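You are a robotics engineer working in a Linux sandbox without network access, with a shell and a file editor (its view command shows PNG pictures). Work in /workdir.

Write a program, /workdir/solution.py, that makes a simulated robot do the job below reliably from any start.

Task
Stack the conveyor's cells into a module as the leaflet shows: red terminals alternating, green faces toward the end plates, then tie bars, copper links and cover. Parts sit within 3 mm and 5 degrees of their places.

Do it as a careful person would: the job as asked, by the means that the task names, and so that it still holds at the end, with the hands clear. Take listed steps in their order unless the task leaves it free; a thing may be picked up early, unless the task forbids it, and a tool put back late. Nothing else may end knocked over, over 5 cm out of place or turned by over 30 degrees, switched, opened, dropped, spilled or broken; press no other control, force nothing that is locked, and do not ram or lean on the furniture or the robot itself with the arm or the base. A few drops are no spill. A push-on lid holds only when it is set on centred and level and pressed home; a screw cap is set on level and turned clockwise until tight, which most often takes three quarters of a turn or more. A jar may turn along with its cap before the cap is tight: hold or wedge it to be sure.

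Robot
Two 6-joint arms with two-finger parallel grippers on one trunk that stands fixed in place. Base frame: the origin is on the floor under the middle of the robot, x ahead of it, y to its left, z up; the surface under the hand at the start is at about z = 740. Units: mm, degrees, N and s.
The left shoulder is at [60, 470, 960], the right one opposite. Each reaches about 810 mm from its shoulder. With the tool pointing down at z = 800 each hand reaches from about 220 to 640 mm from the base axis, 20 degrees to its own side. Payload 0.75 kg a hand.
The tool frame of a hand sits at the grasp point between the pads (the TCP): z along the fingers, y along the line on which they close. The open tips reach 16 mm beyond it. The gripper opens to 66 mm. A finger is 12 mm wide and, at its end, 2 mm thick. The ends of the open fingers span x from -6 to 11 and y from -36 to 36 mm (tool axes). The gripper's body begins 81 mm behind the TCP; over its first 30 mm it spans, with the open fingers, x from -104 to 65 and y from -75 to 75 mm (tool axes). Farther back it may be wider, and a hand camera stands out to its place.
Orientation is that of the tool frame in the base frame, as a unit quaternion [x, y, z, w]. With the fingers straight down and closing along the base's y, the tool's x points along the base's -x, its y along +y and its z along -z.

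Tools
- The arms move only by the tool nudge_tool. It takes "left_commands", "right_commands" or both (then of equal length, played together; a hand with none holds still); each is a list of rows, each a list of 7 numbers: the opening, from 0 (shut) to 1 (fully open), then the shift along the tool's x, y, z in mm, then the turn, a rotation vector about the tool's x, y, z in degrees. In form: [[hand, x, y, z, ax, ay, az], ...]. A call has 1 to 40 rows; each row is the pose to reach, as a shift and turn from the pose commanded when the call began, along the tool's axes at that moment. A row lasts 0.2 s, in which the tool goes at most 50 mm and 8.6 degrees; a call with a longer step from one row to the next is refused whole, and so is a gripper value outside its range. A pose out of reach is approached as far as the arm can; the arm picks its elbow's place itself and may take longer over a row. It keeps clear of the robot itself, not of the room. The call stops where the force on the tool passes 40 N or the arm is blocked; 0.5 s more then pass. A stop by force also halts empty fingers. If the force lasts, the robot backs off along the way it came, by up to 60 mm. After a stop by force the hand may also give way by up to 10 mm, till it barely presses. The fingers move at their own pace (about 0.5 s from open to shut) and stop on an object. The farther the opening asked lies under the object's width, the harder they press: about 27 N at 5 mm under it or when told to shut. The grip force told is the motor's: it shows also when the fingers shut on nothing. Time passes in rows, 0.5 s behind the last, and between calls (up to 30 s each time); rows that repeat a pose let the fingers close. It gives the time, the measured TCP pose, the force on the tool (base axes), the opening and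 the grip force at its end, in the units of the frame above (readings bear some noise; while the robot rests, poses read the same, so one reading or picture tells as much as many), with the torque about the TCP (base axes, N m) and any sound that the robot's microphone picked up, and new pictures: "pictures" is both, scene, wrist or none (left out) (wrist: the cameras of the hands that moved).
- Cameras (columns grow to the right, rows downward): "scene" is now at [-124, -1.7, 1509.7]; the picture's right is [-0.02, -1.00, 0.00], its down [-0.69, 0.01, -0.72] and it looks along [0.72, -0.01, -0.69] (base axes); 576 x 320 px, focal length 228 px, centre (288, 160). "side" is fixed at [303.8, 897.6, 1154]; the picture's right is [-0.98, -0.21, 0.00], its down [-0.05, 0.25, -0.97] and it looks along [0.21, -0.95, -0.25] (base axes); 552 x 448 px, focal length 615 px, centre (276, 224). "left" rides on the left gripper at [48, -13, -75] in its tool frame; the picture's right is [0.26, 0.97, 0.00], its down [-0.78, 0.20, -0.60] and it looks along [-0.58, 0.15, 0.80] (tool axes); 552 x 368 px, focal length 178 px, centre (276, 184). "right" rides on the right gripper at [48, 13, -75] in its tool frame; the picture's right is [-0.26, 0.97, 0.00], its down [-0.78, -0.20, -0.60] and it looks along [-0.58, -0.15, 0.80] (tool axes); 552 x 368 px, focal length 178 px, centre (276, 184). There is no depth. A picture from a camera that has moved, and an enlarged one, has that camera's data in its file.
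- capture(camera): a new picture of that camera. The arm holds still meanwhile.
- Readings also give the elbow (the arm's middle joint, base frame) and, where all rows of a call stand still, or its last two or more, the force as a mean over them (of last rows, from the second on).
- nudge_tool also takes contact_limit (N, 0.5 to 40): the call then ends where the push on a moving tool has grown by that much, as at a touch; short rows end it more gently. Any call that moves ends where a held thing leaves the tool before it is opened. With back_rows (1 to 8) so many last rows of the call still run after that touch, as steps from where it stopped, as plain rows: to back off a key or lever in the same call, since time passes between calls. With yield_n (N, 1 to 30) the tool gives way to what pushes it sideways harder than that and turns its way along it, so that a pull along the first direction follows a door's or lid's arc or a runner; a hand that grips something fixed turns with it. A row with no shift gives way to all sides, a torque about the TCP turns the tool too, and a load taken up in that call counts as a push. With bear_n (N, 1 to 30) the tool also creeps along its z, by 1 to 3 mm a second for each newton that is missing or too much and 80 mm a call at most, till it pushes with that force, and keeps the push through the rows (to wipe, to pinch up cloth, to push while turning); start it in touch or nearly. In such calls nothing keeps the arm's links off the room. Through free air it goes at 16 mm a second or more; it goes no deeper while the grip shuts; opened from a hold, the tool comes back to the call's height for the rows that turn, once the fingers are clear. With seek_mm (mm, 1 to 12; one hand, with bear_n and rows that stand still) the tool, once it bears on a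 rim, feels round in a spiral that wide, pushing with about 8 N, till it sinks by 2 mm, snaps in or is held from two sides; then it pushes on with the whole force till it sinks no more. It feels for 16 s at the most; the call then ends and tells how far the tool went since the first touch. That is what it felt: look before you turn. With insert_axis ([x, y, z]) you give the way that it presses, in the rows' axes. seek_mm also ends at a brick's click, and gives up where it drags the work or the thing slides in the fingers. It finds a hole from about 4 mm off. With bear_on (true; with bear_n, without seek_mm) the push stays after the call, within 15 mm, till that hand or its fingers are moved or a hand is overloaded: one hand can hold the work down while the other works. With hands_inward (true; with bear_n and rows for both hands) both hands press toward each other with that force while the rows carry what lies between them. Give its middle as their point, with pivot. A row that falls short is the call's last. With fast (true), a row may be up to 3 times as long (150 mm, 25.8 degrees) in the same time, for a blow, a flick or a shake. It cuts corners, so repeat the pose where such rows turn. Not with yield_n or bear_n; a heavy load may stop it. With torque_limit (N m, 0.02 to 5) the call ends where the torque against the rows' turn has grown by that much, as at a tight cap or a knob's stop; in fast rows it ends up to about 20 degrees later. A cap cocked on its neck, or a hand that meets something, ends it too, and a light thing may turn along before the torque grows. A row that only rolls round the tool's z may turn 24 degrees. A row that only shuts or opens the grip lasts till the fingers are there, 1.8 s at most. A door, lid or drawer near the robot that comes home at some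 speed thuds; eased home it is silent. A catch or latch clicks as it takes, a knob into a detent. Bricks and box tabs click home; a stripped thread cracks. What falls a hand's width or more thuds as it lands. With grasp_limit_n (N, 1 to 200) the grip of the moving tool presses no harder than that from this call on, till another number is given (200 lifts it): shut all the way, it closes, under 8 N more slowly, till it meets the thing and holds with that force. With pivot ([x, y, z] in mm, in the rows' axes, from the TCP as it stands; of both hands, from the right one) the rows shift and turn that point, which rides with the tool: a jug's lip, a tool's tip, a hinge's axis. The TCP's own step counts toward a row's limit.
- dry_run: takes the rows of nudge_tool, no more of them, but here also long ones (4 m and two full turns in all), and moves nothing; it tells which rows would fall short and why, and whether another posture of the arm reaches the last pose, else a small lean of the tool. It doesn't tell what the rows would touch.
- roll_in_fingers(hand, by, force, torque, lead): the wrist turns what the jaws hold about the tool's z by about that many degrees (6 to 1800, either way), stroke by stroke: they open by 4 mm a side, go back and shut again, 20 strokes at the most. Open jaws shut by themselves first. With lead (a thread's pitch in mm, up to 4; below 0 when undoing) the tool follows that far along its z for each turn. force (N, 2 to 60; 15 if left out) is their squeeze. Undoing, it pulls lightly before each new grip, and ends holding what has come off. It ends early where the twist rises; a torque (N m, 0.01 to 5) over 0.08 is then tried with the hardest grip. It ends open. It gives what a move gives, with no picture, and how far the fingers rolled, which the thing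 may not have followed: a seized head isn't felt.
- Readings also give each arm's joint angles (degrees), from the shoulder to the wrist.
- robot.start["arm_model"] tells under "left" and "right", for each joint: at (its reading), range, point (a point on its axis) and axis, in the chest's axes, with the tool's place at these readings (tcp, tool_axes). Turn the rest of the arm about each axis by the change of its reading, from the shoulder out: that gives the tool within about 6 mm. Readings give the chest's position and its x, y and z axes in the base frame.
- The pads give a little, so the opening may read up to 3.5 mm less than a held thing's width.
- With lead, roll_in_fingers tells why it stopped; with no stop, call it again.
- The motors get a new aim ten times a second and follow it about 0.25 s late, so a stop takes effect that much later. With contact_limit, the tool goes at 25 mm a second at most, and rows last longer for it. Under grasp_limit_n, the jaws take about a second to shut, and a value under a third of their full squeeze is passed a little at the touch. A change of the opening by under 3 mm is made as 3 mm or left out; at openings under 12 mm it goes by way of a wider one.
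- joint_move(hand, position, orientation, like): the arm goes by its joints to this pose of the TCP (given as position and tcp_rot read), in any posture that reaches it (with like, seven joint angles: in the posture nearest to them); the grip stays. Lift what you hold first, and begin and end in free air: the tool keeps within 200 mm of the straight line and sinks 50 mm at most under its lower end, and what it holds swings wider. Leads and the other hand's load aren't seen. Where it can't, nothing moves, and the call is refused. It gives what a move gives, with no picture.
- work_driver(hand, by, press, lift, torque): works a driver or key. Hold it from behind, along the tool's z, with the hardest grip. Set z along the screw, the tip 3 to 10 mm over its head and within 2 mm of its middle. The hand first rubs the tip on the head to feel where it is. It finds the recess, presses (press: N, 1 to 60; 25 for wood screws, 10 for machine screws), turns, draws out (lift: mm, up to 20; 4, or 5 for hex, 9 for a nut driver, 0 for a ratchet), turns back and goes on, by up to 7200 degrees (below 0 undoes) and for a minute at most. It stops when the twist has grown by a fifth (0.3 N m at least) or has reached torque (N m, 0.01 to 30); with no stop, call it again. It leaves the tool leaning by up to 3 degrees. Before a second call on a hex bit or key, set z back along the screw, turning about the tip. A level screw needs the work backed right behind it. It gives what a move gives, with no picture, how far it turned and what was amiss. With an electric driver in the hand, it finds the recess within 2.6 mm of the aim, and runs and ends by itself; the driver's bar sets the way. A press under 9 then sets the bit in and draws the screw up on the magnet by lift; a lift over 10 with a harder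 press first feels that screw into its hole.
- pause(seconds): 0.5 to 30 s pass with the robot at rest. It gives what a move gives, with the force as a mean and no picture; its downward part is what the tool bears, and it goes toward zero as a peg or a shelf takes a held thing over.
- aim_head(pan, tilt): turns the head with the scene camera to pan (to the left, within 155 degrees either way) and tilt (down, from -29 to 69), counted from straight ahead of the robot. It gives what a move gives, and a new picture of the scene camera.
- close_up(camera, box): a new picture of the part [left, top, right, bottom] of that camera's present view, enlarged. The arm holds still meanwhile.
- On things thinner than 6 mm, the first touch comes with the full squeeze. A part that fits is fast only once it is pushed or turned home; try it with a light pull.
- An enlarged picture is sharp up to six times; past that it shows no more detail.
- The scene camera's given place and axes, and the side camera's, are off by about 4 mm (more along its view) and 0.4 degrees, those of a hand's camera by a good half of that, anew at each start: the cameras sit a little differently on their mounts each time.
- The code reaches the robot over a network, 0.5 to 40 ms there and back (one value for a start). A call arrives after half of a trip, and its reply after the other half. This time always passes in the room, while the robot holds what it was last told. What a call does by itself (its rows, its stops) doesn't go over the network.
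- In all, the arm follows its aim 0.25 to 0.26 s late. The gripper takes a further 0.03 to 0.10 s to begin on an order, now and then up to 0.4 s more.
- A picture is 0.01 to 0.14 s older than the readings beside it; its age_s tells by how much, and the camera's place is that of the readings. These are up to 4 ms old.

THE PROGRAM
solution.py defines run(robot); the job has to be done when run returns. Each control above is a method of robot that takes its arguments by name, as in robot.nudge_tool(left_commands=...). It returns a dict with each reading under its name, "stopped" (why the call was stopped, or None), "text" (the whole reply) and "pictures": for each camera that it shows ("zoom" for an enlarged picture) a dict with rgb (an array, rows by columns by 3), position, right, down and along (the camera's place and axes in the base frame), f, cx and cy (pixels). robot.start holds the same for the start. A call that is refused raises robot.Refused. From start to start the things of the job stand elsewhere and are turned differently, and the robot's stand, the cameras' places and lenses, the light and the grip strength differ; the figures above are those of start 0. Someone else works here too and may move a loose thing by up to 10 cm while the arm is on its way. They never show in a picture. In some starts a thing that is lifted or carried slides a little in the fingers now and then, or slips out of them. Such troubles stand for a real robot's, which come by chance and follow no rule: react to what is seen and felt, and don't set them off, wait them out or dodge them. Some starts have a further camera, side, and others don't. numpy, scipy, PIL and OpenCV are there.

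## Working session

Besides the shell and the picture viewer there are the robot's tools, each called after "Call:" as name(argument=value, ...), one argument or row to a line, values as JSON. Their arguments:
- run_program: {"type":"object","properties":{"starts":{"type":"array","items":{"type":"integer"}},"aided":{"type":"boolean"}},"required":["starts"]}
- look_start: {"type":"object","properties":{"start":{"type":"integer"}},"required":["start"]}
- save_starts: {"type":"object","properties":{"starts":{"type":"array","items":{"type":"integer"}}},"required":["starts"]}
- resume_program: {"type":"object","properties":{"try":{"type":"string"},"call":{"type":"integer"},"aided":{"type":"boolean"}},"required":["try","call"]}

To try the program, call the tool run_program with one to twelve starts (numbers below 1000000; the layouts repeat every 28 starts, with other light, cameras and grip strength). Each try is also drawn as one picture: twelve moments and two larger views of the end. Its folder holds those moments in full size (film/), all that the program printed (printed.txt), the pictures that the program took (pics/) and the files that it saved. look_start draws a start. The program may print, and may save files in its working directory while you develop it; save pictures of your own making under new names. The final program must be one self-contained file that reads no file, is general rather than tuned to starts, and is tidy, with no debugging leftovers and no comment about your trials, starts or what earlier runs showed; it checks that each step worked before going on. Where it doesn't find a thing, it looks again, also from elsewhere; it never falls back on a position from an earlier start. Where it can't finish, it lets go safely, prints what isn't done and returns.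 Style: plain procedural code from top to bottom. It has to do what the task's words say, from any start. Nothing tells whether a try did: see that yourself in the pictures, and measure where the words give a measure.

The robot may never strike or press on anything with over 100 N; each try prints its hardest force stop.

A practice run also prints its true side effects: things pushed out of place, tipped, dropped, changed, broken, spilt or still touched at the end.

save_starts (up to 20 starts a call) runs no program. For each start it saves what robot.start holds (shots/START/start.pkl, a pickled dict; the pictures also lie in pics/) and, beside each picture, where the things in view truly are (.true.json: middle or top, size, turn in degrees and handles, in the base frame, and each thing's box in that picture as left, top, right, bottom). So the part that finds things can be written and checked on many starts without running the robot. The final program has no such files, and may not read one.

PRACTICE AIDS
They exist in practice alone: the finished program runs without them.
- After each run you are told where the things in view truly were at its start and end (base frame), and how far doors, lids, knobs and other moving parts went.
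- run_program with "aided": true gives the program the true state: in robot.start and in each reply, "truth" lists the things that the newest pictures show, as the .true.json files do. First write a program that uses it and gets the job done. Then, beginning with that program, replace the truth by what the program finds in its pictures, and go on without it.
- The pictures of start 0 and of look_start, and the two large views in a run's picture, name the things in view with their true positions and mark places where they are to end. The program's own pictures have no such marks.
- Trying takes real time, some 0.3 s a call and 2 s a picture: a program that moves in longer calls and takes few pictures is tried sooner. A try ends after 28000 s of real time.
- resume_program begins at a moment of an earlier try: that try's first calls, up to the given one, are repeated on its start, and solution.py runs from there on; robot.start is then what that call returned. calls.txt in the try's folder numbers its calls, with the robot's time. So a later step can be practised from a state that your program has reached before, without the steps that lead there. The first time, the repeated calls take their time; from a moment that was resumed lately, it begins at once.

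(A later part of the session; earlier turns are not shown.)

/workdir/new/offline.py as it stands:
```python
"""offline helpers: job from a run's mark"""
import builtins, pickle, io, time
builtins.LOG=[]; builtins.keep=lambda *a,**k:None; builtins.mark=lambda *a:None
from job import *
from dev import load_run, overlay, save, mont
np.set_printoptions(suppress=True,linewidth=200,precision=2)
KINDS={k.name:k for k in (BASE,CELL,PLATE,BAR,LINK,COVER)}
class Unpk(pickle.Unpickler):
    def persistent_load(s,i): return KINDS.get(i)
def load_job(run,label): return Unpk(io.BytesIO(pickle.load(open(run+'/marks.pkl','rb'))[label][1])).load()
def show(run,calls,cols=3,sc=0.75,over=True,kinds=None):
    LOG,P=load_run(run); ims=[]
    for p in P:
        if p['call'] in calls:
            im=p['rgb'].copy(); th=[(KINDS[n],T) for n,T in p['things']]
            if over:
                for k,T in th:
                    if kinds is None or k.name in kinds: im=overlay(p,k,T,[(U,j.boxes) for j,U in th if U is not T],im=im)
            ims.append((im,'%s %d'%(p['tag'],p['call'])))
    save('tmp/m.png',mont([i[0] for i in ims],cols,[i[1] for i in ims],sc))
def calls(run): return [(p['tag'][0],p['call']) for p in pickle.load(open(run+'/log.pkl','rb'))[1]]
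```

```bash
cd /workdir && cat move.py; cat new/see.py
```

```text
from arm import *
from see import *
PLAY = np.array([0.17, 0.8, 0.5, 0.2, 0.27, 0.2])
SAG = np.array([0, -1.2, -0.25, 0, -0.15, 0])
JITTER = np.array([0.1, 0.13, 0.2, 0.13, 0.2, 0.13])
GIVE = np.array([0, 0.0095, 0.01, 0.02, 0.02, 0])
SUBSETS = np.array(list(product((0, 1), repeat=6)))[1:]
LOWEST, HIGHEST, LEANS = np.array([-167, -80, 34, -167, 14, -167]), np.array([167, 65, 148, 167, 120, 167]), np.arange(-10, 45, 0.2)
MOUNT = {'left': pose((47.7, -12.6, -74.7), turn((-31.14, -23.95, 72.45))), 'right': pose((47.7, 12.6, -74.8), turn((-25.68, -33.35, 100.83)))}
ERRORS = np.r_[1, 0.7, 0.7, 2.5, 2, 2.5, 2.5, 2.5, 2.5, 0.25, 0.25, 0.25, 6, 6, 5]

class Mishap(Exception):
    """A step has not gone as planned."""

def need(condition, failure):
    if not condition:
        raise Mishap(failure)

def attempt(step, job, *arguments):
    """Runs a step, and tells whether it went through."""
    try:
        step(job, *arguments)
    except (Mishap, job.robot.Refused, np.linalg.LinAlgError) as mishap:
        print(f'{step.__name__}: {mishap}')
        return False
    return True

def new_arm(name, picture):
    """`error` holds the offsets of the six joints, of the camera's mount and of the shoulder;
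    `offset` is what the last picture of the module added to them."""
    return SimpleNamespace(name=name, error=np.zeros(15), spread=np.diag(ERRORS ** 2), offset=pose(), opening=1.0, aim=None,
                           held=None, grip=None, parked=False, adrift=False, bias=SAG.copy(),
                           lens={'f': picture['f'], 'centre': picture['centre']})

def note(job, reply):
    for arm in job.arms:
        arm.q = joints(arm.name, pose(reply[arm.name + '_position'], Rotation.from_quat(reply[arm.name + '_tcp_rot']).as_matrix()))
        arm.gap = reply[arm.name + '_finger_gap']
        if arm.held:
            arm.held.pose = tool(arm) @ arm.grip
    job.reply = reply

def tool(arm, q=None, error=None):
    """Where the tool truly is."""
    q, error = arm.q if q is None else q, arm.error if error is None else error
    return arm.offset @ pose(error[12:]) @ chain(arm.name, q + error[:6])

def camera(arm, q=None, error=None):
    error = arm.error if error is None else error
    return tool(arm, q, error) @ moved(MOUNT[arm.name], error[6:12])

def reading_for(arm, T):
    return joints(arm.name, pose(-arm.error[12:]) @ inv(arm.offset) @ T) - arm.error[:6]

def slopes(arm):
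    """The tool's step for a degree of each joint."""
    T, *others = tool(arm, arm.q + np.vstack([np.zeros(6), 0.01 * np.eye(6)]))
    return np.array([difference(other, T) / 0.01 for other in others]).T

def strain(q):
    """Below 0 where the joints have room to spare at these readings; else by how many degrees they lack it."""
    return np.maximum(LOWEST - q, q - HIGHEST).max(-1)

def too_heavy(q, weight):
    """Whether the shoulder, which then still holds and lowers the arm, is too weak to raise it at these readings."""
    _, a, b, roll, bend, _ = np.radians(q).T
    elbow = 60 * np.cos(a) + 300 * np.sin(a)
    wrist = elbow + 300 * np.sin(a + b)
    tip = wrist + 205 * (np.cos(bend) * np.sin(a + b) + np.sin(bend) * np.cos(roll) * np.cos(a + b))
    return (7.85 * elbow + 8.73 * wrist + (2.84 + weight) * tip).T > 11300

def load(arm):
    return arm.held.kind.weight if arm.held else 0

def slipped(arm):
    return arm.held is not None and arm.gap < arm.grasp.width - 5

def adapt(arm, change):
    """Corrects the joints' sag by what a move has shown. More than friction explains means that the commanded pose has drifted."""
    arm.adrift |= (np.abs(arm.bias + change - SAG) > 2 * PLAY).any()
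    arm.bias = np.clip(arm.bias + change, SAG - 1.5 * PLAY, SAG + 1.5 * PLAY)

def centres(arm, path):
    """The commands under which the joints rest at the readings of a path, midway in their friction."""
    rise = [chain(arm.name, path + e)[..., 2, 3] - chain(arm.name, path)[..., 2, 3] for e in np.eye(6)]
    return path + arm.bias + load(arm) * GIVE * np.transpose(rise)

def jump(job, arm, q):
    """Goes to the readings q by the joints; this also fixes the pose that the arm is told. Tells whether it went."""
    if arm.adrift:
        arm.bias, arm.adrift = SAG.copy(), False
    T = chain(arm.name, centres(arm, q))
    try:
        note(job, job.robot.joint_move(hand=arm.name, position=T[:3, 3].tolist(), orientation=Rotation.from_matrix(T[:3, :3]).as_quat().tolist(),
                                       like=np.insert(q, 2, 0).tolist()))
    except job.robot.Refused:
        arm.aim = chain(arm.name, arm.q) if arm.aim is None else arm.aim
        return False
    arm.aim = T
    return True

def send(job, arm, commands):
    """Plays joint commands as rows, adding rows where a step is too long."""
    aims = [arm.aim]
    for T in chain(arm.name, np.array(commands)):
        step = difference(T, aims[-1])
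        parts = int(max(np.linalg.norm(step[:3]) / 49, np.linalg.norm(step[3:]) / 8.4)) + 1
        aims += [moved(aims[-1], step * (k + 1) / parts) for k in range(parts)]
    for first in range(1, len(aims), 40):
        steps = [inv(arm.aim) @ T for T in aims[first:first + 40]]
        rows = [np.r_[arm.opening, step[:3, 3], rotvec(step[:3, :3])].tolist() for step in steps]
        note(job, job.robot.nudge_tool(**{arm.name + '_commands': rows}))
        arm.aim = aims[first + len(rows) - 1]
        arm.adrift |= 'out of reach' in job.reply['text']
        if job.reply['stopped']:
            print('STOP', tool(arm)[:3, 3], arm.q, arm.gap)  #dbg
            for each in job.arms:
                each.aim, each.adrift = chain(each.name, each.q), True
        need(not slipped(arm), 'the part has slipped out of the fingers')
        need(not job.reply['stopped'], job.reply['stopped'])

def posture(arm, T, low, high):
    """Readings for a tool pose, leaned about the foot of what is held as far as the reach and the shoulder's bounds demand."""
    pivot = (T @ arm.grip if arm.held else T)[:3, 3]
    q = reading_for(arm, pose(pivot, turn(np.outer(LEANS, unit(np.cross(pivot - shoulder(arm.name), Z))))) @ pose(-pivot) @ T)
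    best = q[(np.maximum(strain(q) - 2, 0) + np.abs(np.clip(q[:, 1], low, high) - q[:, 1]) + 0.2 * np.abs(LEANS)).argmin()]
    best[1] = np.clip(best[1], low, high)
    return np.clip(best, LOWEST - 3, HIGHEST + 3)

def through(arm, start, poses, highs):
    """Readings from those at the start through tool poses. At each, the shoulder angle stays under its high if it can."""
    path = [start]
    for T, high in zip(poses, highs):
        low = path[-1][1] if too_heavy(path[-1], load(arm)) else -90
        path.append(posture(arm, T, low, max(low, high)))

def straight(arm, start, T, high):
    A = tool(arm, start)
    step = difference(T, A)
    shares = np.linspace(0, 1, int(np.linalg.norm(step[:3]) / 12) + 2)[1:]
    return through(arm, start, [moved(A, share * step) for share in shares], [high] * len(shares))

def paced(arm, path, speed):
    """Readings along a path, one for each row, slow at both ends."""
    T = chain(arm.name, path)
    turns = np.linalg.norm(rotvec(T[1:, :3, :3] @ T[:-1, :3, :3].transpose(0, 2, 1)), axis=1)
    rows = np.r_[0, np.cumsum(np.maximum(np.linalg.norm(np.diff(T[:, :3, 3], axis=0), axis=1) / (0.2 * speed), turns / 7.5))]
    count = int(rows[-1] + min(rows[-1], 2) + 0.98)
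    pace = np.minimum(np.minimum(np.arange(count), np.arange(count)[::-1]) + 1, 3)
    return np.transpose([np.interp(np.cumsum(pace) / max(pace.sum(), 1) * rows[-1], rows, column) for column in path.T])

def pauses(arm, path):
    """The rows of a path after which the held thing has come a short way, shortest if that is broadside on."""
    feet, ends = tool(arm, path) @ arm.grip, np.c_[arm.held.kind.boxes[0], (1, 1)].T * [[1], [1], [0], [1]]
    steps = (np.linalg.inv(feet[:-1]) @ feet[1:] @ ends - ends)[:, :3] / [[80], [36], [70]]
    return np.flatnonzero(np.diff(np.cumsum(np.linalg.norm(steps, axis=1).max(1)) // 1)) + 1

def follow(job, arm, legs, speed, learn=True, watch=None):
    """Moves along paths of readings, leading each joint by its sag and friction, and lets the joints come to rest.
    Till the last path, a shoulder that is heavily laden is braced against sinking. At each pause, `watch` gets the readings that are due."""
    rows, before = [paced(arm, leg, speed) for leg in legs], arm.q
    path = np.vstack([*rows, legs[-1][-1]])
    braced = too_heavy(path, load(arm) + 1) & (np.arange(len(path)) < len(path) - len(rows[-1]) - 1) & (load(arm) > 0)
    commands, way, anchor, rest = [], np.zeros(6), arm.q, centres(arm, path)
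    for q, centre, brace in zip(path, rest, braced):
        going = np.abs(q - anchor) > 0.12
        way, anchor = np.where(going, np.sign(q - anchor), way), np.where(going, q, anchor)
        if brace:
            way[1] = 0 if going[1] and way[1] > 0 else -2
        commands.append(centre + way * PLAY)
    arm.parked, done = False, 0
    for row in pauses(arm, path) if watch else ():
        send(job, arm, commands[done:row + 1])
        watch(path[row])
        done = row + 1
    send(job, arm, commands[done:] + [commands[-1], rest[-1]])
    LOG.append(('glide', arm.name, before, path[-1], commands[-1], way, arm.q, arm.held and arm.held.kind.name, arm.bias.copy(), job.reply[arm.name + '_force'], learn))  #dbg
    if learn:
        adapt(arm, 0.4 * np.clip(path[-1] - arm.q, -1, 1) * (np.abs(path[-1] - before) > 0.6))

def glide(job, arm, *goals, speed=80, learn=True, high=90):
    legs = [[arm.q]]
    for T in goals:
        legs.append(straight(arm, legs[-1][-1], T, high))
    follow(job, arm, legs[1:], speed, learn)

def hunt(job, arm, T, point, tolerance, tries=10):
    """Brings the tool to T in small steps of few joints, till the miss at `point` is within tolerance along each axis.
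    A miss in height is counted along the way on which the shoulder alone would lower the point. Gives the miss in mm."""
    stuck, A = np.zeros(6), lever(point - T[:3, 3])
    drop = A @ slopes(arm)[:, 1]
    A[:2] -= np.outer(drop[:2] / drop[2], A[2])
    A /= np.array(tolerance)[:, None]
    for count in range(tries + 1):
        miss, J = A @ difference(T, tool(arm)), A @ slopes(arm)
        if miss @ miss < 1.5 + 0.2 * count or count == tries:
            print('  hunt', count, miss * tolerance)  #dbg
            return np.linalg.norm((miss * tolerance)[:3])
        steps = np.linalg.pinv(J * SUBSETS[:, None]) @ miss * SUBSETS
        steps /= np.maximum(np.abs(steps).max(1, keepdims=True) / 2, 1)
        cost = ((steps @ J.T - miss) ** 2).sum(1) + SUBSETS @ ((J * JITTER) ** 2).sum(0) + 0.1 * (steps ** 2).sum(1)
        cost[(steps[:, 1] < 0) & too_heavy(arm.q, load(arm)) | (strain(arm.q + steps) > max(4, strain(arm.q)))] = np.inf
        step = steps[cost.argmin()]
        before, rest = arm.q, centres(arm, arm.q + step)
        command = rest + np.sign(step) * (PLAY + stuck * JITTER)
        send(job, arm, [command, command, rest])
        LOG.append(('hunt', arm.name, before, before + step, command, np.sign(step), arm.q, arm.held and arm.held.kind.name, arm.bias.copy(), job.reply[arm.name + '_force'], True))  #dbg
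        stuck = np.where(step != 0, (stuck + 0.5) * (np.abs(arm.q - before) < 0.3 * np.abs(step)), stuck)
        adapt(arm, 0.25 * np.clip(before + step - arm.q, -0.6, 0.6))

def set_gap(job, arm, gap):
    arm.opening = gap / 66
    note(job, job.robot.nudge_tool(**{arm.name + '_commands': [[arm.opening, 0, 0, 0, 0, 0, 0]]}))

def close_up(job, name, view, points, margin):
    """An enlarged picture of the part of a camera's view that holds the points."""
    uv = project(view, points)
    lo, hi = np.maximum(uv.min(0) - margin, 0), np.minimum(uv.max(0) + margin, 2 * view['centre'])
    if (hi - lo < 20).any():
        lo, hi = np.zeros(2), 2 * view['centre']
    return as_picture(job.robot.close_up(camera=name, box=np.r_[lo, hi].round().tolist())['pictures']['zoom'])

def wrist_picture(job, arm, points, margin=20):
    """A picture of the points by the hand's camera, with the fingers masked."""
    eye = camera(arm)
    pic = close_up(job, arm.name, {**arm.lens, 'pose': eye}, points, margin)
    slope = np.array([difference(camera(arm, error=arm.error + 0.1 * e), eye) / 0.1 for e in np.eye(15)]).T
    pic.update(pose=eye, doubt=slope @ arm.spread @ slope.T + spread(1, 0.3))
    mask = np.zeros(pic['rgb'].shape[:2], np.uint8)
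    for side in (-1, 1):
        uv = project(pic, apply(tool(arm), finger(side, arm.gap))).clip(-9000, 9000).astype(np.int32)
        for lower, upper in zip(uv, uv[1:]):
            cv2.fillConvexPoly(mask, cv2.convexHull(np.vstack([lower, upper])), 1)
    pic['mask'] = cv2.distanceTransform(1 - mask, cv2.DIST_L2, 3) < 0.025 * pic['f']
    keep(arm.name, pic, q=arm.q, gap=arm.gap, tool=tool(arm), error=arm.error, held=arm.held and (arm.held.kind.name, arm.grip), things=[(t.kind.name, t.pose) for t in job.things])  #dbg
    return pic

def scene_pictures(job, middles, width):
    """Enlarged pictures by the scene camera, each about `width` mm wide at one of the points."""
    pics, (right, down) = [], job.scene['pose'][:3, :2].T
    for middle in middles:
        pic = close_up(job, 'scene', job.scene, middle + width * np.outer((-1, 1), 0.5 * right + 0.2 * down), 0)
        pic.update(pose=job.scene['pose'], doubt=job.scene['doubt'])
        keep('scene', pic, things=[(t.kind.name, t.pose) for t in job.things])  #dbg
        pics.append(pic)
    return pics

def group(things, origin):
    """Several things as one model about `origin`."""
    edges = np.vstack([placed(looks(thing.kind, thing.pose).edges, inv(origin) @ thing.pose) for thing in things])
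    return SimpleNamespace(edges=edges, boxes=np.vstack([np.sort(apply(inv(origin) @ thing.pose, thing.kind.boxes), 1) for thing in things]))

def best_fit(pics, model, guess, cov, others=(), rounds=5):
    """Fits from several starts until two agree on the best pose."""
    results, draws = [], np.random.default_rng(1).normal(size=(rounds, 6)) @ np.linalg.cholesky(cov).T
    for k in range(rounds):
        results.append(fit(pics, model, moved(guess, 0.8 * draws[k] * (k > 0)), cov, others))
        results.sort(key=lambda result: -result[1])
        if k and results[1][1] > max(0.5, results[0][1] - 0.02):
            break
    return results[0]

def outline(thing):
    return apply(thing.pose, thing.kind.edges[::5, :3])
from models import *

def colour_maps(pic):
    """How well each pixel shows each of COLOURS, with the table taken as white."""
    if 'maps' not in pic:
        some = pic['smooth'][::4, ::4].reshape(-1, 3)
        some = some[(np.ptp(some, axis=1) < 0.3 * some.max(1)) & (some.max(1) > 60)]
        white = np.median(some[some.sum(1) >= np.median(some.sum(1))], 0) if len(some) > 50 else np.full(3, 180.0)
        r, g, b = np.moveaxis(pic['smooth'] / white, 2, 0)
        top = np.maximum.reduce([r, g, b]) + 0.05

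        def above(value, level, soft=0.1):
            return np.clip((value - level) / soft + 0.5, 0, 1)
        warm, pale = (g - b) / top, 1 - above((top - 0.05 - np.minimum.reduce([r, g, b])) / top, 0.3)
        pic['maps'] = np.stack([above((r - g) / top, 0.3) * (1 - above(warm, 0.12)),
                                above((r - b) / top, 0.24) * above(warm, 0.06, 0.06) * above((r - g) / top, 0.08),
                                above((g - r) / top, 0.3) * above(b / g.clip(0.1), 0.75) * above(warm, -0.03),
                                1 - above(top, 0.36, 0.12), above(top, 0.33) * (1 - above(top, 0.72, 0.2)) * pale,
                                above(warm, 0.08) * above(r / g.clip(0.1), 0.65), above((b - r) / top, 0.3) * above(-warm, 0.05), 1 - above(top, 0.78, 0.2)], 2)
        if 'mask' in pic:
            pic['maps'][pic['mask']] = 0
    return pic['maps']

def colour_at(pics, points, colour):
    """The strength of a colour at points in space, by the picture that shows it best."""
    best = 0
    for pic in pics:
        maps, uv = colour_maps(pic), np.rint(project(pic, points)).astype(int)
        inside = ((uv >= 0) & (uv < maps.shape[1::-1])).all(-1)
        best = np.maximum(best, inside * maps[uv[..., 1] * inside, uv[..., 0] * inside, colour])
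    return best

def doubt(pic, T):
    """Covariance of where a thing at T appears, from that of the camera's pose."""
    A = lever(T[:3, 3] - pic['pose'][:3, 3])
    return A @ pic['doubt'] @ A.T

def candidates(pics, kind, level, area, count, others):
    """Upright poses on a level, within an area (lowest and highest corner), at which the kind's marks show best."""
    anchor, seeds = kind.marks[0, :3], []
    for pic in pics:
        rows, columns = np.nonzero(colour_maps(pic)[..., int(kind.marks[0, 3])] > 0.5)
        pixels = np.c_[columns, rows]
        seeds.append(on_level(pic, pixels[rays(pic, pixels)[:, 2] < -0.2], level + anchor[2]))
    seeds = np.vstack(seeds)
    seeds = seeds[((seeds[:, :2] > area[0]) & (seeds[:, :2] < area[1])).all(1)]
    seeds = seeds[np.unique(np.rint(seeds[:, :2] / 4) @ [1, 1000], return_index=True)[1]]
    seeds = seeds[~hidden(pics[0]['pose'][:3, 3], seeds, [(T, boxes + [[-2], [2]]) for T, boxes in others])]
    found = []
    for yaw in kind.yaws:
        R = turn(yaw * Z)
        score = colour_at(pics, seeds[:, None] + (kind.marks[:, :3] - anchor) @ R.T, kind.marks[:, 3].astype(int)) @ kind.marks[:, 4]
        found.append(np.c_[score, seeds - R @ anchor, np.full(len(seeds), yaw)][score > 0.35])
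    found, best = np.vstack(found), []
    while len(found) and len(best) < count:
        top = found[found[:, 0].argmax()]
        best.append((top[0], pose(top[1:4], turn(top[4] * Z))))
        found = found[(np.linalg.norm(found[:, 1:3] - top[1:3], axis=1) > 14) | (np.abs(np.sin(np.radians(found[:, 4] - top[4]))) > 0.4)]
    return best

def part(kind, T, merit=0):
    return SimpleNamespace(kind=kind, pose=T, merit=merit, fixed=False, moved=False, olive=0, green=False, failures=[])

def upright(T, level):
    return pose(np.r_[T[:2, 3], level], turn(np.degrees(np.arctan2(T[1, 0], T[0, 0])) * Z))

def lean_of(T):
    return np.degrees(np.arccos(min(T[2, 2], 1)))

def tipped(kind, T, angle):
    """A pose tipped by an angle over one of the long edges of the foot."""
    edge = np.copysign(kind.boxes[0, 1, 1], -angle) * Y
    return T @ pose(edge, turn(angle * X)) @ pose(-edge)

def solids(things):
    return [(thing.pose, thing.kind.boxes) for thing in things]

def apart_from(things, *left_out):
    return [thing for thing in things if not any(thing is other for other in left_out)]

def same(kind, A, B):
    """Whether two poses of a kind overlap too much to be two things."""
    return (np.abs(apply(inv(A), B[:3, 3])[:2]) < np.maximum(kind.edges[:, :2].max(0) * [1.2, 1.5], 14)).all()

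def detect(pics, kind, level, area, count, known=()):
    """Up to `count` new things of a kind that the pictures show, the surest first."""
    results, others = [], solids(known)
    for score, guess in candidates(pics, kind, level, area, 2 * count + 4, others):
        if any(thing.kind is kind and same(kind, thing.pose, guess) for thing in known):
            continue
        T, share, _ = fit(pics, looks(kind, guess), guess, doubt(pics[0], guess) + spread((4, 4, 0.5), 0.1, 1.5 * (kind.yaws[1] - kind.yaws[0]) ** 0.7), others)
        if share > kind.share:
            results.append(part(kind, upright(T, level), score * share))
    things = []
    for thing in sorted(results, key=lambda thing: -thing.merit):
        if thing.merit > 0.9 * kind.share and not any(same(kind, other.pose, thing.pose) for other in things):
            things.append(thing)
    return things[:count]

def without(pic, others):
    """A picture in which the known solids show no colour."""
    free = np.ones(pic['rgb'].shape[:2], np.uint8)
    for T, boxes in others:
        for box in boxes:
            cv2.fillConvexPoly(free, cv2.convexHull(project(pic, apply(T, list(product(*box.T)))).clip(-9000, 9000).astype(np.int32)), 0)
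    return {**pic, 'maps': colour_maps(pic) * free[..., None]}

def trace(pics, kind, guess, play, others):
    """The poses, each with its merit, of a thing that may lie far from the guess, and higher or tilted by the play.
    The fits start near the guess, and where its colours show best."""
    cov, results, bare = spread((28, 28, play), play, 16), [], [without(pic, others) for pic in pics]
    inner = np.array(list(product(*np.linspace(*kind.boxes[0], 6)[1:-1].T)))
    draws = np.random.default_rng(2).normal(size=(3000, 6)) * np.sqrt(np.diag(cov))
    wide = np.array([moved(guess, draw * (2, 2, 0, 0, 0, 2.5)) for draw in draws])
    points = (wide[:, :3] @ np.c_[list(product(*np.linspace(*kind.boxes[0], 5).T)), np.ones(125)].T).transpose(0, 2, 1)
    scores = np.max([colour_at(bare, points, colour) for colour in kind.skin], 0).sum(1)
    for start in [moved(guess, draw * size) for draw, size in zip(draws, np.linspace(0, 1.4, 6))] + list(wide[np.argsort(-scores)[:6]]):
        T = fit(pics, looks(kind, guess), start, cov, others)[0]
        T, share, _ = fit(pics, looks(kind, guess), T, spread((3, 3, play / 2), play / 2, 2), others)
        points = apply(T, inner)
        shown = np.max([colour_at(pics, points, colour) for colour in kind.skin], 0)[~hidden(pics[0]['pose'][:3, 3], points, others)]
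        results.append((share * min(shown.sum() / (0.75 * len(shown) + 8), 1) - np.linalg.norm((T - guess)[:3, 3]) / 2500, T))
    return results
```

```bash
cd /workdir && cat simall.sh; ps aux | grep "sim.py" | head; ls -lt tmp | head -20; cat tmp/sAll.txt
```

```text
#!/bin/sh
# simall.sh "seeds" "starts"
A=""; B=""; n=0
for seed in $1; do for s in ${2:-0 1 4 5 6 7 8 9 10 11 12 13 14 15 16 17 18 19 21 22 23 24 25 26}; do n=$((n+1)); if [ $((n%2)) = 0 ]; then A="$A $s:$seed"; else B="$B $s:$seed"; fi; done; done
python3 sim.py $A > tmp/sA.txt 2>&1 & python3 sim.py $B > tmp/sB.txt 2>&1; wait
cat tmp/sA.txt tmp/sB.txt | sort -t' ' -k2 -V > tmp/sAll.txt
agent    12815  0.0  0.0   4320  2640 ?        S    11:29   0:00 grep sim.py
total 392616
-rw-r--r-- 1 agent agent       283 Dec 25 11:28 sB.txt
-rw-r--r-- 1 agent agent     22595 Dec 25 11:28 sim6:1.txt
-rw-r--r-- 1 agent agent       295 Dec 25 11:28 sA.txt
-rw-r--r-- 1 agent agent     23739 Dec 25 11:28 sim7:1.txt
-rw-r--r-- 1 agent agent    916795 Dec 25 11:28 m.png
-rw-r--r-- 1 agent agent     22021 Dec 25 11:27 sim4:1.txt
-rw-r--r-- 1 agent agent     25819 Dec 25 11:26 sim5:1.txt
-rw-r--r-- 1 agent agent     26039 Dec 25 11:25 sim0:1.txt
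-rw-r--r-- 1 agent agent     24519 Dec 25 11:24 sim1:1.txt
-rw-r--r-- 1 agent agent         0 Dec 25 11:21 sAll.txt
-rw-r--r-- 1 agent agent    214292 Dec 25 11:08 routes_6.pkl
-rw-r--r-- 1 agent agent    253522 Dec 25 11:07 routes_22.pkl
-rw-r--r-- 1 agent agent    278737 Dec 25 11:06 routes_12.pkl
-rw-r--r-- 1 agent agent    212429 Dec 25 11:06 routes_1.pkl
-rw-r--r-- 1 agent agent    238904 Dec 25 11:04 routes_0.pkl
-rw-r--r-- 1 agent agent    171726 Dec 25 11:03 routes_13.pkl
-rw-r--r-- 1 agent agent        70 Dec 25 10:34 a.txt
-rw-r--r-- 1 agent agent     22171 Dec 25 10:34 sim13:1.txt
-rw-r--r-- 1 agent agent     28075 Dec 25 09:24 sim25:3.txt
```

```bash
cd /workdir && cat vis.py models.py arm.py
```

```text
from functools import cache
from itertools import product
from types import SimpleNamespace

import cv2
import numpy as np
from scipy.optimize import least_squares
from scipy.spatial.transform import Rotation

X, Y, Z = np.eye(3)

def turn(vector):
    """Rotation matrix of a rotation vector in degrees."""
    return Rotation.from_rotvec(np.asarray(vector, float), degrees=True).as_matrix()

def rotvec(matrix):
    return Rotation.from_matrix(matrix).as_rotvec(degrees=True)

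def pose(position=(0, 0, 0), rotation=np.eye(3)):
    T = np.zeros(np.broadcast_shapes(np.shape(position)[:-1], np.shape(rotation)[:-2]) + (4, 4))
    T[..., :3, :3], T[..., :3, 3], T[..., 3, 3] = rotation, position, 1
    return T

def lifted(T, rise):
    return pose(np.multiply.outer(rise, Z)) @ T

def inv(T):
    return pose(-T[:3, :3].T @ T[:3, 3], T[:3, :3].T)

def apply(T, points):
    return np.asarray(points, float) @ T[:3, :3].T + T[:3, 3]

def moved(T, step):
    """T shifted by step[:3] and turned about its own origin by step[3:], both in base axes."""
    return pose(T[:3, 3] + step[:3], turn(step[3:]) @ T[:3, :3])

def difference(A, B):
    """The step that moves B to A."""
    return np.r_[A[:3, 3] - B[:3, 3], rotvec(A[:3, :3] @ B[:3, :3].T)]

def lever(arm):
    """Maps a step about one point to the same step about the point that lies `arm` from it."""
    A = np.eye(6)
    A[:3, 3:] = np.cross(np.eye(3), arm).T * np.pi / 180
    return A

def unit(v):
    v = np.asarray(v, float)
    return v / np.maximum(np.linalg.norm(v, axis=-1, keepdims=True), 1e-9)

def project(pic, points):
    local = apply(inv(pic['pose']), points)
    return pic['centre'] + pic['f'] * local[..., :2] / np.maximum(local[..., 2:], 1e-3)

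def rays(pic, pixels):
    flat = (np.asarray(pixels, float) - pic['centre']) / pic['f']
    return np.concatenate([flat, np.ones(flat.shape[:-1] + (1,))], -1) @ pic['pose'][:3, :3].T

def on_level(pic, pixels, z):
    d, eye = rays(pic, pixels), pic['pose'][:3, 3]
    return eye + d * ((z - eye[2]) / d[..., 2:])

def as_picture(p):
    axes = np.stack([p['right'], p['down'], p['along']], 1)
    u, _, v = np.linalg.svd(axes)
    return {'rgb': p['rgb'], 'f': p['f'], 'centre': np.array([p['cx'], p['cy']]) - 0.5, 'pose': pose(p['position'], u @ v),
            'smooth': cv2.GaussianBlur(p['rgb'].astype(np.float32), (0, 0), 0.8)}

# Edge samples are rows of: point, tangent, outward direction, the normals of the two faces, colour step, weight.
ANY = (0, 0, 0)

def line(a, b, out, normal1, normal2, colour, spacing, weight=1.0, margin=1.0):
    a, b = np.array(a, float), np.array(b, float)
    length = np.linalg.norm(b - a)
    count = max(int(round((length - 2 * margin) / spacing)), 1)
    at = margin + (np.arange(count) + 0.5) / count * (length - 2 * margin)
    rest = np.r_[unit(b - a), unit(out), normal1, normal2, unit(colour), weight]
    return np.c_[a + at[:, None] * unit(b - a), np.tile(rest, (count, 1))]

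def box(lo, hi, colour, spacing, bevel=0.0, weight=1.0, foot=False):
    """The edges of a box; those round its foot only if asked for."""
    ends, rows = np.array([lo, hi], float), []
    for k in range(3):
        i, j = (k + 1) % 3, (k + 2) % 3
        for si in (0, 1):
            for sj in (0, 1):
                n1, n2 = np.eye(3)[i] * (2 * si - 1), np.eye(3)[j] * (2 * sj - 1)
                if foot or min(n1[2], n2[2]) >= 0:
                    a = np.zeros(3)
                    a[i], a[j], a[k] = ends[si, i], ends[sj, j], ends[0, k]
                    a -= 0.3 * bevel * (n1 + n2)
                    rows.append(line(a, a + np.eye(3)[k] * (ends[1, k] - ends[0, k]), n1 + n2, n1, n2, colour, spacing, weight, 1 + bevel))
    return np.vstack(rows)

def patch(corners, normal, colour, spacing, weight=1.0):
    """The outline of a flat convex patch of colour."""
    corners, rows = np.array(corners, float), []
    for a, b in zip(corners, np.roll(corners, -1, 0)):
        out = np.cross(b - a, normal)
        rows.append(line(a, b, out * np.sign(out @ (a - corners.mean(0))), normal, normal, colour, spacing, weight))
    return np.vstack(rows)

def rectangle(x0, x1, y0, y1, z, colour, spacing, weight=1.0):
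    return patch([(x0, y0, z), (x1, y0, z), (x1, y1, z), (x0, y1, z)], Z, colour, spacing, weight)

def ring(centre, radius, colour, count=16, weight=1.0, normal=Z, across=X):
    a = np.arange(count)[:, None] * 2 * np.pi / count
    out = np.cos(a) * across + np.sin(a) * np.cross(normal, across)
    return np.c_[centre + radius * out, np.cross(normal, out), out, np.tile(np.r_[normal, normal, unit(colour), weight], (count, 1))]

def hole(centre, radius, depth, colour, count=16, weight=1.0):
    """The outline of what is seen through an upright hole: parts of its upper and lower rims."""
    rows = []
    for z, up in ((0, Z), (-depth, -Z)):
        rim = ring(np.array(centre, float) + z * Z, radius, colour, count, weight)
        rim[:, 6:9] *= -1
        rim[:, 9:12], rim[:, 12:15] = up, rim[:, 6:9]
        rows.append(rim)
    return np.vstack(rows)

def rod(base, radius, height, colour, spacing, axis=Z, across=X, weight=1.0, sides=12):
    """The flanks of a round rod."""
    rows, step = [], 2 * np.pi / sides
    radial = lambda a: np.cos(a) * across + np.sin(a) * np.cross(axis, across)
    for a in np.arange(sides) * step:
        start = np.array(base, float) + radius * radial(a)
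        rows.append(line(start, start + height * axis, radial(a), radial(a - step / 2), radial(a + step / 2), colour, spacing, weight))
    return np.vstack(rows)

def placed(edges, T):
    out = edges.copy()
    out[:, :15] = (edges[:, :15].reshape(-1, 3) @ T[:3, :3].T).reshape(-1, 15)
    out[:, :3] += T[:3, 3]
    return out

def hidden(eye, points, solids):
    """Which points lie behind one of the solids, each a pose with an array of boxes."""
    blocked = np.zeros(len(points), bool)
    for T, boxes in solids:
        start = apply(inv(T), eye)
        way = apply(inv(T), points) - start
        way[np.abs(way) < 1e-9] = 1e-9
        t = (np.asarray(boxes, float)[None] - start) / way[:, None, None]
        enter, leave = t.min(2).max(2), t.max(2).min(2)
        blocked |= ((enter < leave) & (enter < 1) & (leave > 0)).any(1)
    return blocked

def visible_edges(pic, edges, T, solids):
    """Picks the edge samples in view; gives their rows, pixels, outward normals and sensitivity to a step of T."""
    e, eye = placed(edges, T), pic['pose'][:3, 3]
    view = unit(eye - e[:, :3])
    face1, face2 = (view * e[:, 9:12]).sum(1), (view * e[:, 12:15]).sum(1)
    flat = (e[:, 9:12] * e[:, 12:15]).sum(1) > 0.999
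    keep = np.where(flat, face1 > 0.2, (face1 * face2 < 0) & (np.maximum(face1, face2) > 0.08)) & (np.abs((view * e[:, 3:6]).sum(1)) < 0.96)
    uv, size = project(pic, e[:, :3]), np.array(pic['rgb'].shape[1::-1])
    keep &= (uv > 3).all(1) & (uv < size - 4).all(1) & (-view @ pic['pose'][:3, 2] > 0.1)
    index = np.flatnonzero(keep)
    if 'mask' in pic:
        index = index[~pic['mask'][uv[index, 1].astype(int), uv[index, 0].astype(int)]]
    index = index[~hidden(eye, e[index, :3] + 0.9 * e[index, 6:9] + 0.6 * view[index], solids)]
    e, uv = e[index], uv[index]
    along = unit(project(pic, e[:, :3] + 0.1 * e[:, 3:6]) - uv)
    normal = along[:, ::-1] * [1, -1]
    normal *= np.sign((normal * (project(pic, e[:, :3] + 0.1 * e[:, 6:9]) - uv)).sum(1))[:, None]
    local = apply(inv(pic['pose']), e[:, :3])
    slope = np.c_[normal, -(normal * local[:, :2]).sum(1) / local[:, 2]] * (pic['f'] / local[:, 2:]) @ pic['pose'][:3, :3].T
    return index, uv, normal, np.c_[slope, np.cross(e[:, :3] - T[:3, 3], slope) * np.pi / 180]

def edge_strength(pic, uv, normal, colour, reach):
    """How well the colour step of each sample shows at each pixel of its normal, from 0 to 1."""
    offsets = np.arange(-reach - 1, reach + 2)[None, :, None]
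    def profile(side):
        at = (uv[:, None] + offsets * normal[:, None] + side * (normal[:, ::-1] * [1, -1])[:, None]).astype(np.float32)
        return cv2.remap(pic['smooth'], at[..., 0], at[..., 1], cv2.INTER_LINEAR, borderMode=cv2.BORDER_REPLICATE)
    left, right = profile(-1), profile(1)
    both = left + right
    step, cross = (both[:, :-2] - both[:, 2:]) / 4, (left - right)[:, 1:-1] / 2
    signed = colour.any(1)[:, None]
    value = np.where(signed, np.einsum('nsc,nc->ns', step, colour), np.linalg.norm(step, axis=2))
    value = np.maximum(value - 0.4 * np.where(signed, np.abs(np.einsum('nsc,nc->ns', cross, colour)), np.linalg.norm(cross, axis=2)), 0)
    return value / (value + 6)

def find_edges(pics, edges, T, solids, reach):
    found = []
    for pic in pics:
        index, uv, normal, J = visible_edges(pic, edges, T, solids)
        if len(index):
            found.append((J, edges[index, 18], edge_strength(pic, uv, normal, edges[index, 15:18], reach)))
    return [np.concatenate(column) for column in zip(*found)] if found else None

def peaks(strength):
    """Strength at the local maxima, 0 elsewhere, and their places to a fraction of a pixel."""
    a, b, c = strength[:, :-2], strength[:, 1:-1], strength[:, 2:]
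    top = (b > a) & (b >= c) & (b > 0.2)
    place = np.arange(b.shape[1]) - b.shape[1] // 2 + np.where(top, 0.5 * (a - c) / np.minimum(a - 2 * b + c, -1e-6), 0)
    return np.where(top, b, 0), place

def settle(J, weight, height, place, step, pull, precision, widths):
    """Robust least squares of a step against the nearest strong edges. Gives step, score and information."""
    rows = np.arange(len(J))
    for width in widths:
        miss = place - (J @ step)[:, None]
        merit = height ** 2 * np.exp(-0.5 * (miss / width) ** 2)
        best = merit.argmax(1)
        w = weight * merit[rows, best] / max(width, 1.0) ** 2
        information = (J.T * w) @ J
        step = np.linalg.solve(information + precision, (J.T * w) @ place[rows, best] + precision @ pull)
    near = np.exp(-0.5 * (miss[rows, best] / 1.5) ** 2)
    return step, (weight * height[rows, best] * near).sum(), information, (weight * near * (height[rows, best] > 0)).sum() / (weight.sum() + 5)

def fit(pics, model, guess, spread, others=()):
    """Fits a model's pose to the edges in the pictures, near a guess with the covariance `spread`.
    Gives the pose, the share of its edges that were found (less where few are in view), and the information that the pictures held."""
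    edges, boxes = model.edges, model.boxes
    precision, T = np.linalg.inv(spread), guess
    root = np.linalg.cholesky(spread)
    draws = np.random.default_rng(0).normal(size=(1500, 6)) @ root.T
    for scale in (1.0, 0.3, 0, 0):
        solids = [(T, boxes), *others]
        found = find_edges(pics, edges, T, solids, 6)
        if found is None:
            return guess, 0.0, np.zeros((6, 6))
        J, weight, strength = found
        pull, starts, blur = difference(guess, T), [np.zeros(6)], 1.5
        sway = scale * np.median(np.linalg.norm(J @ root, axis=1))
        if sway > 1.2:
            reach = int(min(3.5 * sway + 6, 120))
            J, weight, strength = find_edges(pics, edges, T, solids, reach)
            blur = max(1.5, sway / 4)
            some = np.arange(0, len(J), len(J) // 400 + 1)
            wide = cv2.dilate(strength[some], np.ones((1, 2 * int(blur / 2) + 1)))
            wide = cv2.GaussianBlur(wide, (0, 1), blur)
            at = np.clip(np.rint(J[some] @ (scale * draws.T)).astype(int) + reach, 0, 2 * reach)
            score = weight[some] @ np.take_along_axis(wide, at, 1)
            starts += list(scale * draws[np.argsort(-score)[:6]])
        height, place = peaks(strength)
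        widths = np.r_[np.geomspace(1.5 * blur, 1.2, 6), 1.0, 1.0]
        results = [settle(J, weight, height, place, s, pull, precision, widths) for s in starts]
        step, _, information, share = max(results, key=lambda r: r[1] - 0.5 * (r[0] - pull) @ precision @ (r[0] - pull))
        T = moved(T, step)
    return T, share, information

def spread(shift, tilt, yaw=None):
    return np.diag(np.r_[np.broadcast_to(shift, 3), tilt, tilt, tilt if yaw is None else yaw] ** 2.0)
from vis import *
DARK, LIGHT, RED, BLUE = (-1, -1, -1), (1, 1, 1), (1, -0.7, -0.7), (-1, -0.1, 0.6)
TEAL, GREEN, COPPER, GOLDEN, ORANGE = (-1, 0.65, 0.3), (-1, 0.3, -0.7), (1, 0, -1), (0.3, 1, -1), (1, -0.1, -1)
COLOURS = ['red', 'copper', 'teal', 'dark', 'grey', 'olive', 'blue', 'dim']
TABLE, BELT, FLOOR, RAILS, POSTS, DECK, PITCH, PLATE_Y = 740.0, 790.0, 24.0, 13.2, 39.4, 92.5, 26.87, 117.2

def span(sign, a, b):
    return min(sign * a, sign * b), max(sign * a, sign * b)

def base_model():
    """The fixture; its origin lies on the table under the middle of the module."""
    boxes = [((-100.8, -148.6, 0), (100.8, 179.2, 15.6)), ((-74.3, -144.6, 15.6), (74.3, 174.6, FLOOR))]
    edges = [box(*boxes[0], ANY, 8, 1, 0.3, True), box(*boxes[1], TEAL, 5, foot=True)]
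    for s in (-1, 1):
        x0, x1 = span(s, 74, 83.4)
        for y0, y1 in ((-PLATE_Y + 13.3, PLATE_Y - 13.3), (PLATE_Y + 13.3, 173)):
            boxes.append(((x0, y0, 15.6), (x1, y1, 37.2)))
            edges.append(box(*boxes[-1], GREEN, 5, 1))
        x0, x1 = span(s, 75.4, 97)
        for y in (-PLATE_Y, PLATE_Y):
            boxes.append(((x0, y - 13.3, 15.6), (x1, y + 13.3, 63.4)))
            edges += [box(*boxes[-1], DARK, 2.5, 1.5), rectangle(*span(s, 75.4, 87.5), y - 4.1, y + 4.1, 63.4, DARK, 2.5)]
    for k in range(8):
        corners = [(-83.5, (k - 3.5) * PITCH + y, z) for y, z in ((-8.6, 19.8), (8.6, 19.8), (8.6, 36.5), (-8.6, 36.5))]
        edges.append(patch(corners, -X, (0.3, -1, -0.1) if k % 2 else (1, -0.6, -0.2), 3, 0.6 if k % 2 else 1))
    return np.vstack(edges), np.array(boxes)

def cell_model():
    """Origin under the middle, x toward the red terminal; a green face is on the side of +y."""
    boxes = [((-73.8, -13.25, 0), (73.8, 13.25, 91.2))]
    edges = [box(*boxes[0], BLUE, 5, 0.3, 0.7, foot=True),
             rectangle(14.35, 32.1, -8.65, 8.65, 91.2, (1, 1, 0.3), 2.5), rectangle(-11.65, 11.65, -7, 7, 91.2, (-1, 0, 0.5), 2.5)]
    for s in (-1, 1):
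        x0, x1 = span(s, 39.6, 72.25)
        boxes += [((x0, -12.15, 91.2), (x1, 12.15, 93.5)), ((56 * s - 9.15, -8.8, 93.5), (56 * s + 9.15, 8.8, 95.35)),
                  ((56 * s - 2.9, -2.9, 95.35), (56 * s + 2.9, 2.9, 103.5))]
        edges += [box(*boxes[-3], RED if s > 0 else DARK, 2.5, 0.5, foot=True),
                  box(*boxes[-2], (-0.2, 1, 1) if s > 0 else LIGHT, 2.5, 0.3, foot=True),
                  line((-39, 12.05 * s, 91.2), (39, 12.05 * s, 91.2), s * Y, Z, Z, (1, 0.4, 0.3), 2.5)]
    return np.vstack(edges), np.array(boxes)

def plate_model():
    """Origin under the middle, x along it."""
    boxes = [((-74, -9, 0), (74, 9, DECK)), ((74, -3, 0), (85.7, 3, 60)), ((-85.7, -3, 0), (-74, 3, 60)), ((-11, -4, DECK), (11, 4, 124.6))]
    edges = [box(*boxes[0], ANY, 5, 0.3, 0.7, True), box(*boxes[1], ANY, 4, 1, 0.7, True), box(*boxes[2], ANY, 4, 1, 0.7, True), box(*boxes[3], ANY, 2.5, 2, 0.7)]
    for s in (-1, 1):
        boxes.append(((26 * s - 2.6, -2.6, DECK), (26 * s + 2.6, 2.6, 108.5)))
        edges += [rod((26 * s, 0, DECK), 3, 14, ANY, 3, weight=0.5), ring(np.array((0, 4 * s, 112.5)), 3.2, DARK, 12, normal=s * Y),
                  rectangle(36.75 * s, 53.45 * s, -6.3, 6.3, DECK, DARK, 2), rectangle(55.7 * s, 70.4 * s, -6.3, 6.3, DECK, DARK, 2),
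                  line((-74, 9 * s, DECK), (74, 9 * s, DECK), s * Y, Z, Z, ANY, 5, 0.7)]
    return np.vstack(edges), np.array(boxes)

def bar_model():
    boxes = [((-128, -7.8, 0), (128, 7.8, 10))]
    edges = [box(*boxes[0], DARK, 3, foot=True)] + [ring(np.array((s * 117.2, 0, 10)), 4, ANY, weight=0.5) for s in (-1, 1)]
    return np.vstack(edges), np.array(boxes)

def link_model(colour):
    sheet = box((-24.5, -10, 0), (24.5, 10, 1.6), colour, 1.5, 0.3, foot=True)
    edges = [sheet[np.abs(sheet[:, 0]) > 5]]
    for s in (-1, 1):
        arch = ring(np.array((0, 10 * s, 5.4)), 5, colour, 24, normal=s * Y)
        arch = arch[arch[:, 2] > 5.5]
        arch[:, 12:15], arch[:, 6:9] = arch[:, 6:9], unit(arch[:, 6:9] + s * Y)
        edges += [hole((13.45 * s, 0, 1.6), 4.5, 1.6, colour, 24), arch]
    return np.vstack(edges), np.array([((-4.8, -10, 0), (4.8, 10, 8)), ((-3, -10, 0), (3, 10, 10))])

def cover_model():
    boxes = [((-40.4, -9.2, 21.1), (40.4, 9.2, 39.5))]
    edges = [box(*boxes[0], ORANGE, 3, 2, foot=True), box((-133.9, -76.2, 20), (133.9, 76.2, 21.1), ORANGE, 5, foot=True),
             rectangle(-130.3, 130.3, -72.6, 72.6, 21.1, (-1, 0.1, 1), 5)]
    for s in (-1, 1):
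        for u in (-1, 1):
            (x0, x1), (y0, y1) = span(s, 110.9, 124.5), span(u, 40.4, 76.3)
            boxes.append(((x0, y0, 0), (x1, y1, 18.5)))
            edges.append(box(*boxes[-1], ORANGE, 3, 0.5, 0.7, True))
    return np.vstack(edges), np.array(boxes)

def marks(colour, weight, xs, ys, zs):
    """Points of a part that show a colour, or with a negative weight must not show it."""
    points = list(product(xs, ys, zs))
    return [(*point, COLOURS.index(colour), weight / len(points)) for point in points]

def kind(name, model, share, yaws, skin, *groups, glass=()):
    """A kind of part. A true fit finds at least `share` of its edges; a search starts from the first of its marks.
    Its `boxes` hide what lies behind them, the first in the colours of its `skin`; its `body` also has what can be seen through."""
    edges, boxes = model
    return SimpleNamespace(name=name, edges=edges, boxes=boxes, body=np.array([*boxes, *glass]), share=share, yaws=yaws,
                           skin=[COLOURS.index(colour) for colour in skin], marks=np.vstack(groups))

BASE = kind('base', base_model(), 0.55, np.arange(-30, 31, 3), ['teal'],
            marks('teal', 1, (0, -50, 66), (15, -136, -60, 90, 166), [FLOOR]),
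            marks('teal', -1, (0, -50, 66), (-154, 186), [FLOOR]), marks('teal', -1, (-88, 100), (-60, 15, 90), [FLOOR]))
CELL = kind('cell', cell_model(), 0.45, np.arange(0, 360, 5), ['blue', 'olive', 'red'],
            marks('red', 0.5, (69, 43), (0, -9, 9), [93.5]), marks('dark', 0.5, (-69, -43), (0, -9, 9), [93.5]),
            marks('dark', -1, (-30, -15, 0), (-6, 6), [91.2]), marks('red', -1, (30, 0, -30), [0], [91.2]))
PLATE = kind('end plate', plate_model(), 0.65, np.arange(0, 360, 4), ['dim'],
             marks('dark', 0.5, (63, 45, -45, -63), [0], [92]), marks('grey', 0.5, (-64, -32, 0, 32, 64), [0], (15, 45, 75)),
             marks('dark', -1, (-15, 15), [0], (80, 92)), marks('grey', -0.3, (-84, 84), [0], (80, 100)))
BAR = kind('tie bar', bar_model(), 0.78, np.arange(0, 180, 2.5), ['dark'],
           marks('dark', 1, (0, -122, -90, -60, -30, 30, 60, 90, 122), [0], [7]),
           marks('dark', -1, (-100, -50, 0, 50, 100), (-17, 17), [5]), marks('dark', -1, (-138, 138), [0], [5]))
LINK = kind('copper link', link_model(COPPER), 0.6, np.arange(0, 180, 10), ['copper'],
            marks('copper', 0.2, (0, -6, 6), (0, -6, 6), [3]), marks('copper', 0.8, (-21, -11, 11, 21), (-7, 7), [1.6]),
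            marks('copper', -1, (-19, 19), (-16, 16), [1.6]), marks('copper', -1, (-31, 31), (-5, 5), [1.6]))
COVER = kind('cover', cover_model(), 0.6, np.arange(0, 180, 4), ['copper'],
             marks('copper', 0.6, (0, -34, -17, 17, 34), [0], [33.5]), marks('copper', 0.4, (-118, 118), (-58, 58), [9.5]),
             marks('copper', -1, (-56, 56), [0], [27.5]), marks('copper', -1, (-25, 25), (-35, 35), [21.5]),
             glass=[((-133.9, -76.2, 18.5), (133.9, 76.2, 21.1))])
LINK_ON_CELLS = SimpleNamespace(edges=link_model(GOLDEN)[0], boxes=LINK.boxes)

def looks(kind, T):
    """The model of a kind at a pose: over the cells' red and black a link shows other colour steps than over the table."""
    return LINK_ON_CELLS if kind is LINK and T[2, 3] > TABLE + 100 else kind
from vis import *
SIDE = {'left': -1, 'right': 1}
LINKS = np.array([(0, 0, 0), (60, 0, 300), (0, 0, 300), (0, 0, 0), (0, 0, 0), (0, 0, 200)], float)
DOWN = turn(180 * Y)

def shoulder(hand):
    return np.array([60, -470 * SIDE[hand], 960.0])

def chain(hand, q):
    """Tool poses at the joint angles q."""
    T = pose(shoulder(hand))
    for axis, angle, link in zip((SIDE[hand] * Z, Y, Y, SIDE[hand] * Z, Y, SIDE[hand] * Z), np.transpose(q), LINKS):
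        T = T @ pose(rotation=turn(np.multiply.outer(angle, axis))) @ pose(link)
    return T

def joints(hand, T):
    """Joint angles for tool poses, with the elbow up."""
    x, y, z = (T[..., :3, 3] - 200 * T[..., :3, 2] - shoulder(hand)).T
    upper, slant = np.hypot(60, 300), np.arctan2(60, 300)
    bend = np.arccos(np.clip((x * x + y * y + z * z - upper ** 2 - 300 ** 2) / (600 * upper), -1, 1))
    swing = np.arctan2(y, x)
    lift = np.arctan2(np.hypot(x, y), z) - np.arctan2(300 * np.sin(bend), upper + 300 * np.cos(bend))
    N = turn(np.multiply.outer(-np.degrees(lift + bend), Y)) @ turn(np.multiply.outer(-np.degrees(swing), Z)) @ T[..., :3, :3]
    wrist = np.arctan2(N[..., 1, 2], N[..., 0, 2]), np.arccos(np.clip(N[..., 2, 2], -1, 1)), np.arctan2(N[..., 2, 1], -N[..., 2, 0])
    return np.degrees([swing, lift - slant, bend + slant, *wrist]).T * [SIDE[hand], 1, 1, SIDE[hand], 1, SIDE[hand]]

def finger(side, gap):
    """Corners of a finger's cross-sections in the tool frame, from the tip up."""
    return np.array([[(u * width, side * (gap / 2 + y), 16 - up) for u in (-1, 1) for y in (inner, outer)]
                     for up, width, inner, outer in ((0, 6.4, 0, 2.4), (30, 17, 2, 16.5), (52, 25, 4, 24.5), (68, 30, 5, 27), (78, 21, 6, 27))])

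@cache
def finger_points(gap):
    """Points on both fingers, densest at the tips."""
    points = []
    for side in (-1, 1):
        corners = finger(side, gap).reshape(5, 12)
        for up in (0, 3, 6, 10, 14, 19, 24, 30, 37, 44, 52, 60, 68, 78):
            a, b, c, d = np.reshape([np.interp(up, (0, 30, 52, 68, 78), column) for column in corners.T], (4, 3))
            points += [np.linspace(a, c, 4 + up // 15), np.linspace(b, d, 4 + up // 15), [(a + b) / 2, (c + d) / 2]]
    return np.vstack(points)

def shell(boxes, spacing):
    """Points on the faces of boxes."""
    points = []
    for lo, hi in np.array(boxes, float):
        grid = np.array(list(product(*(np.linspace(a, b, int((b - a) / spacing) + 2) for a, b in zip(lo, hi)))))
        points.append(grid[((grid == lo) | (grid == hi)).any(1)])
    return np.vstack(points)

HAND_BOXES = np.array([((-22, -75, -100), (22, 75, -72)), ((22, -30, -95), (65, 30, -70)), ((-120, -24, -135), (-45, 24, -89)),
                       ((-45, -35, -170), (35, 35, -100)), ((-45, -45, -245), (45, 45, -170))], float)
HAND_POINTS = shell(HAND_BOXES, 20)
ROBOT_DECK = ((0, -600, 0), (185, 600, 850))
```

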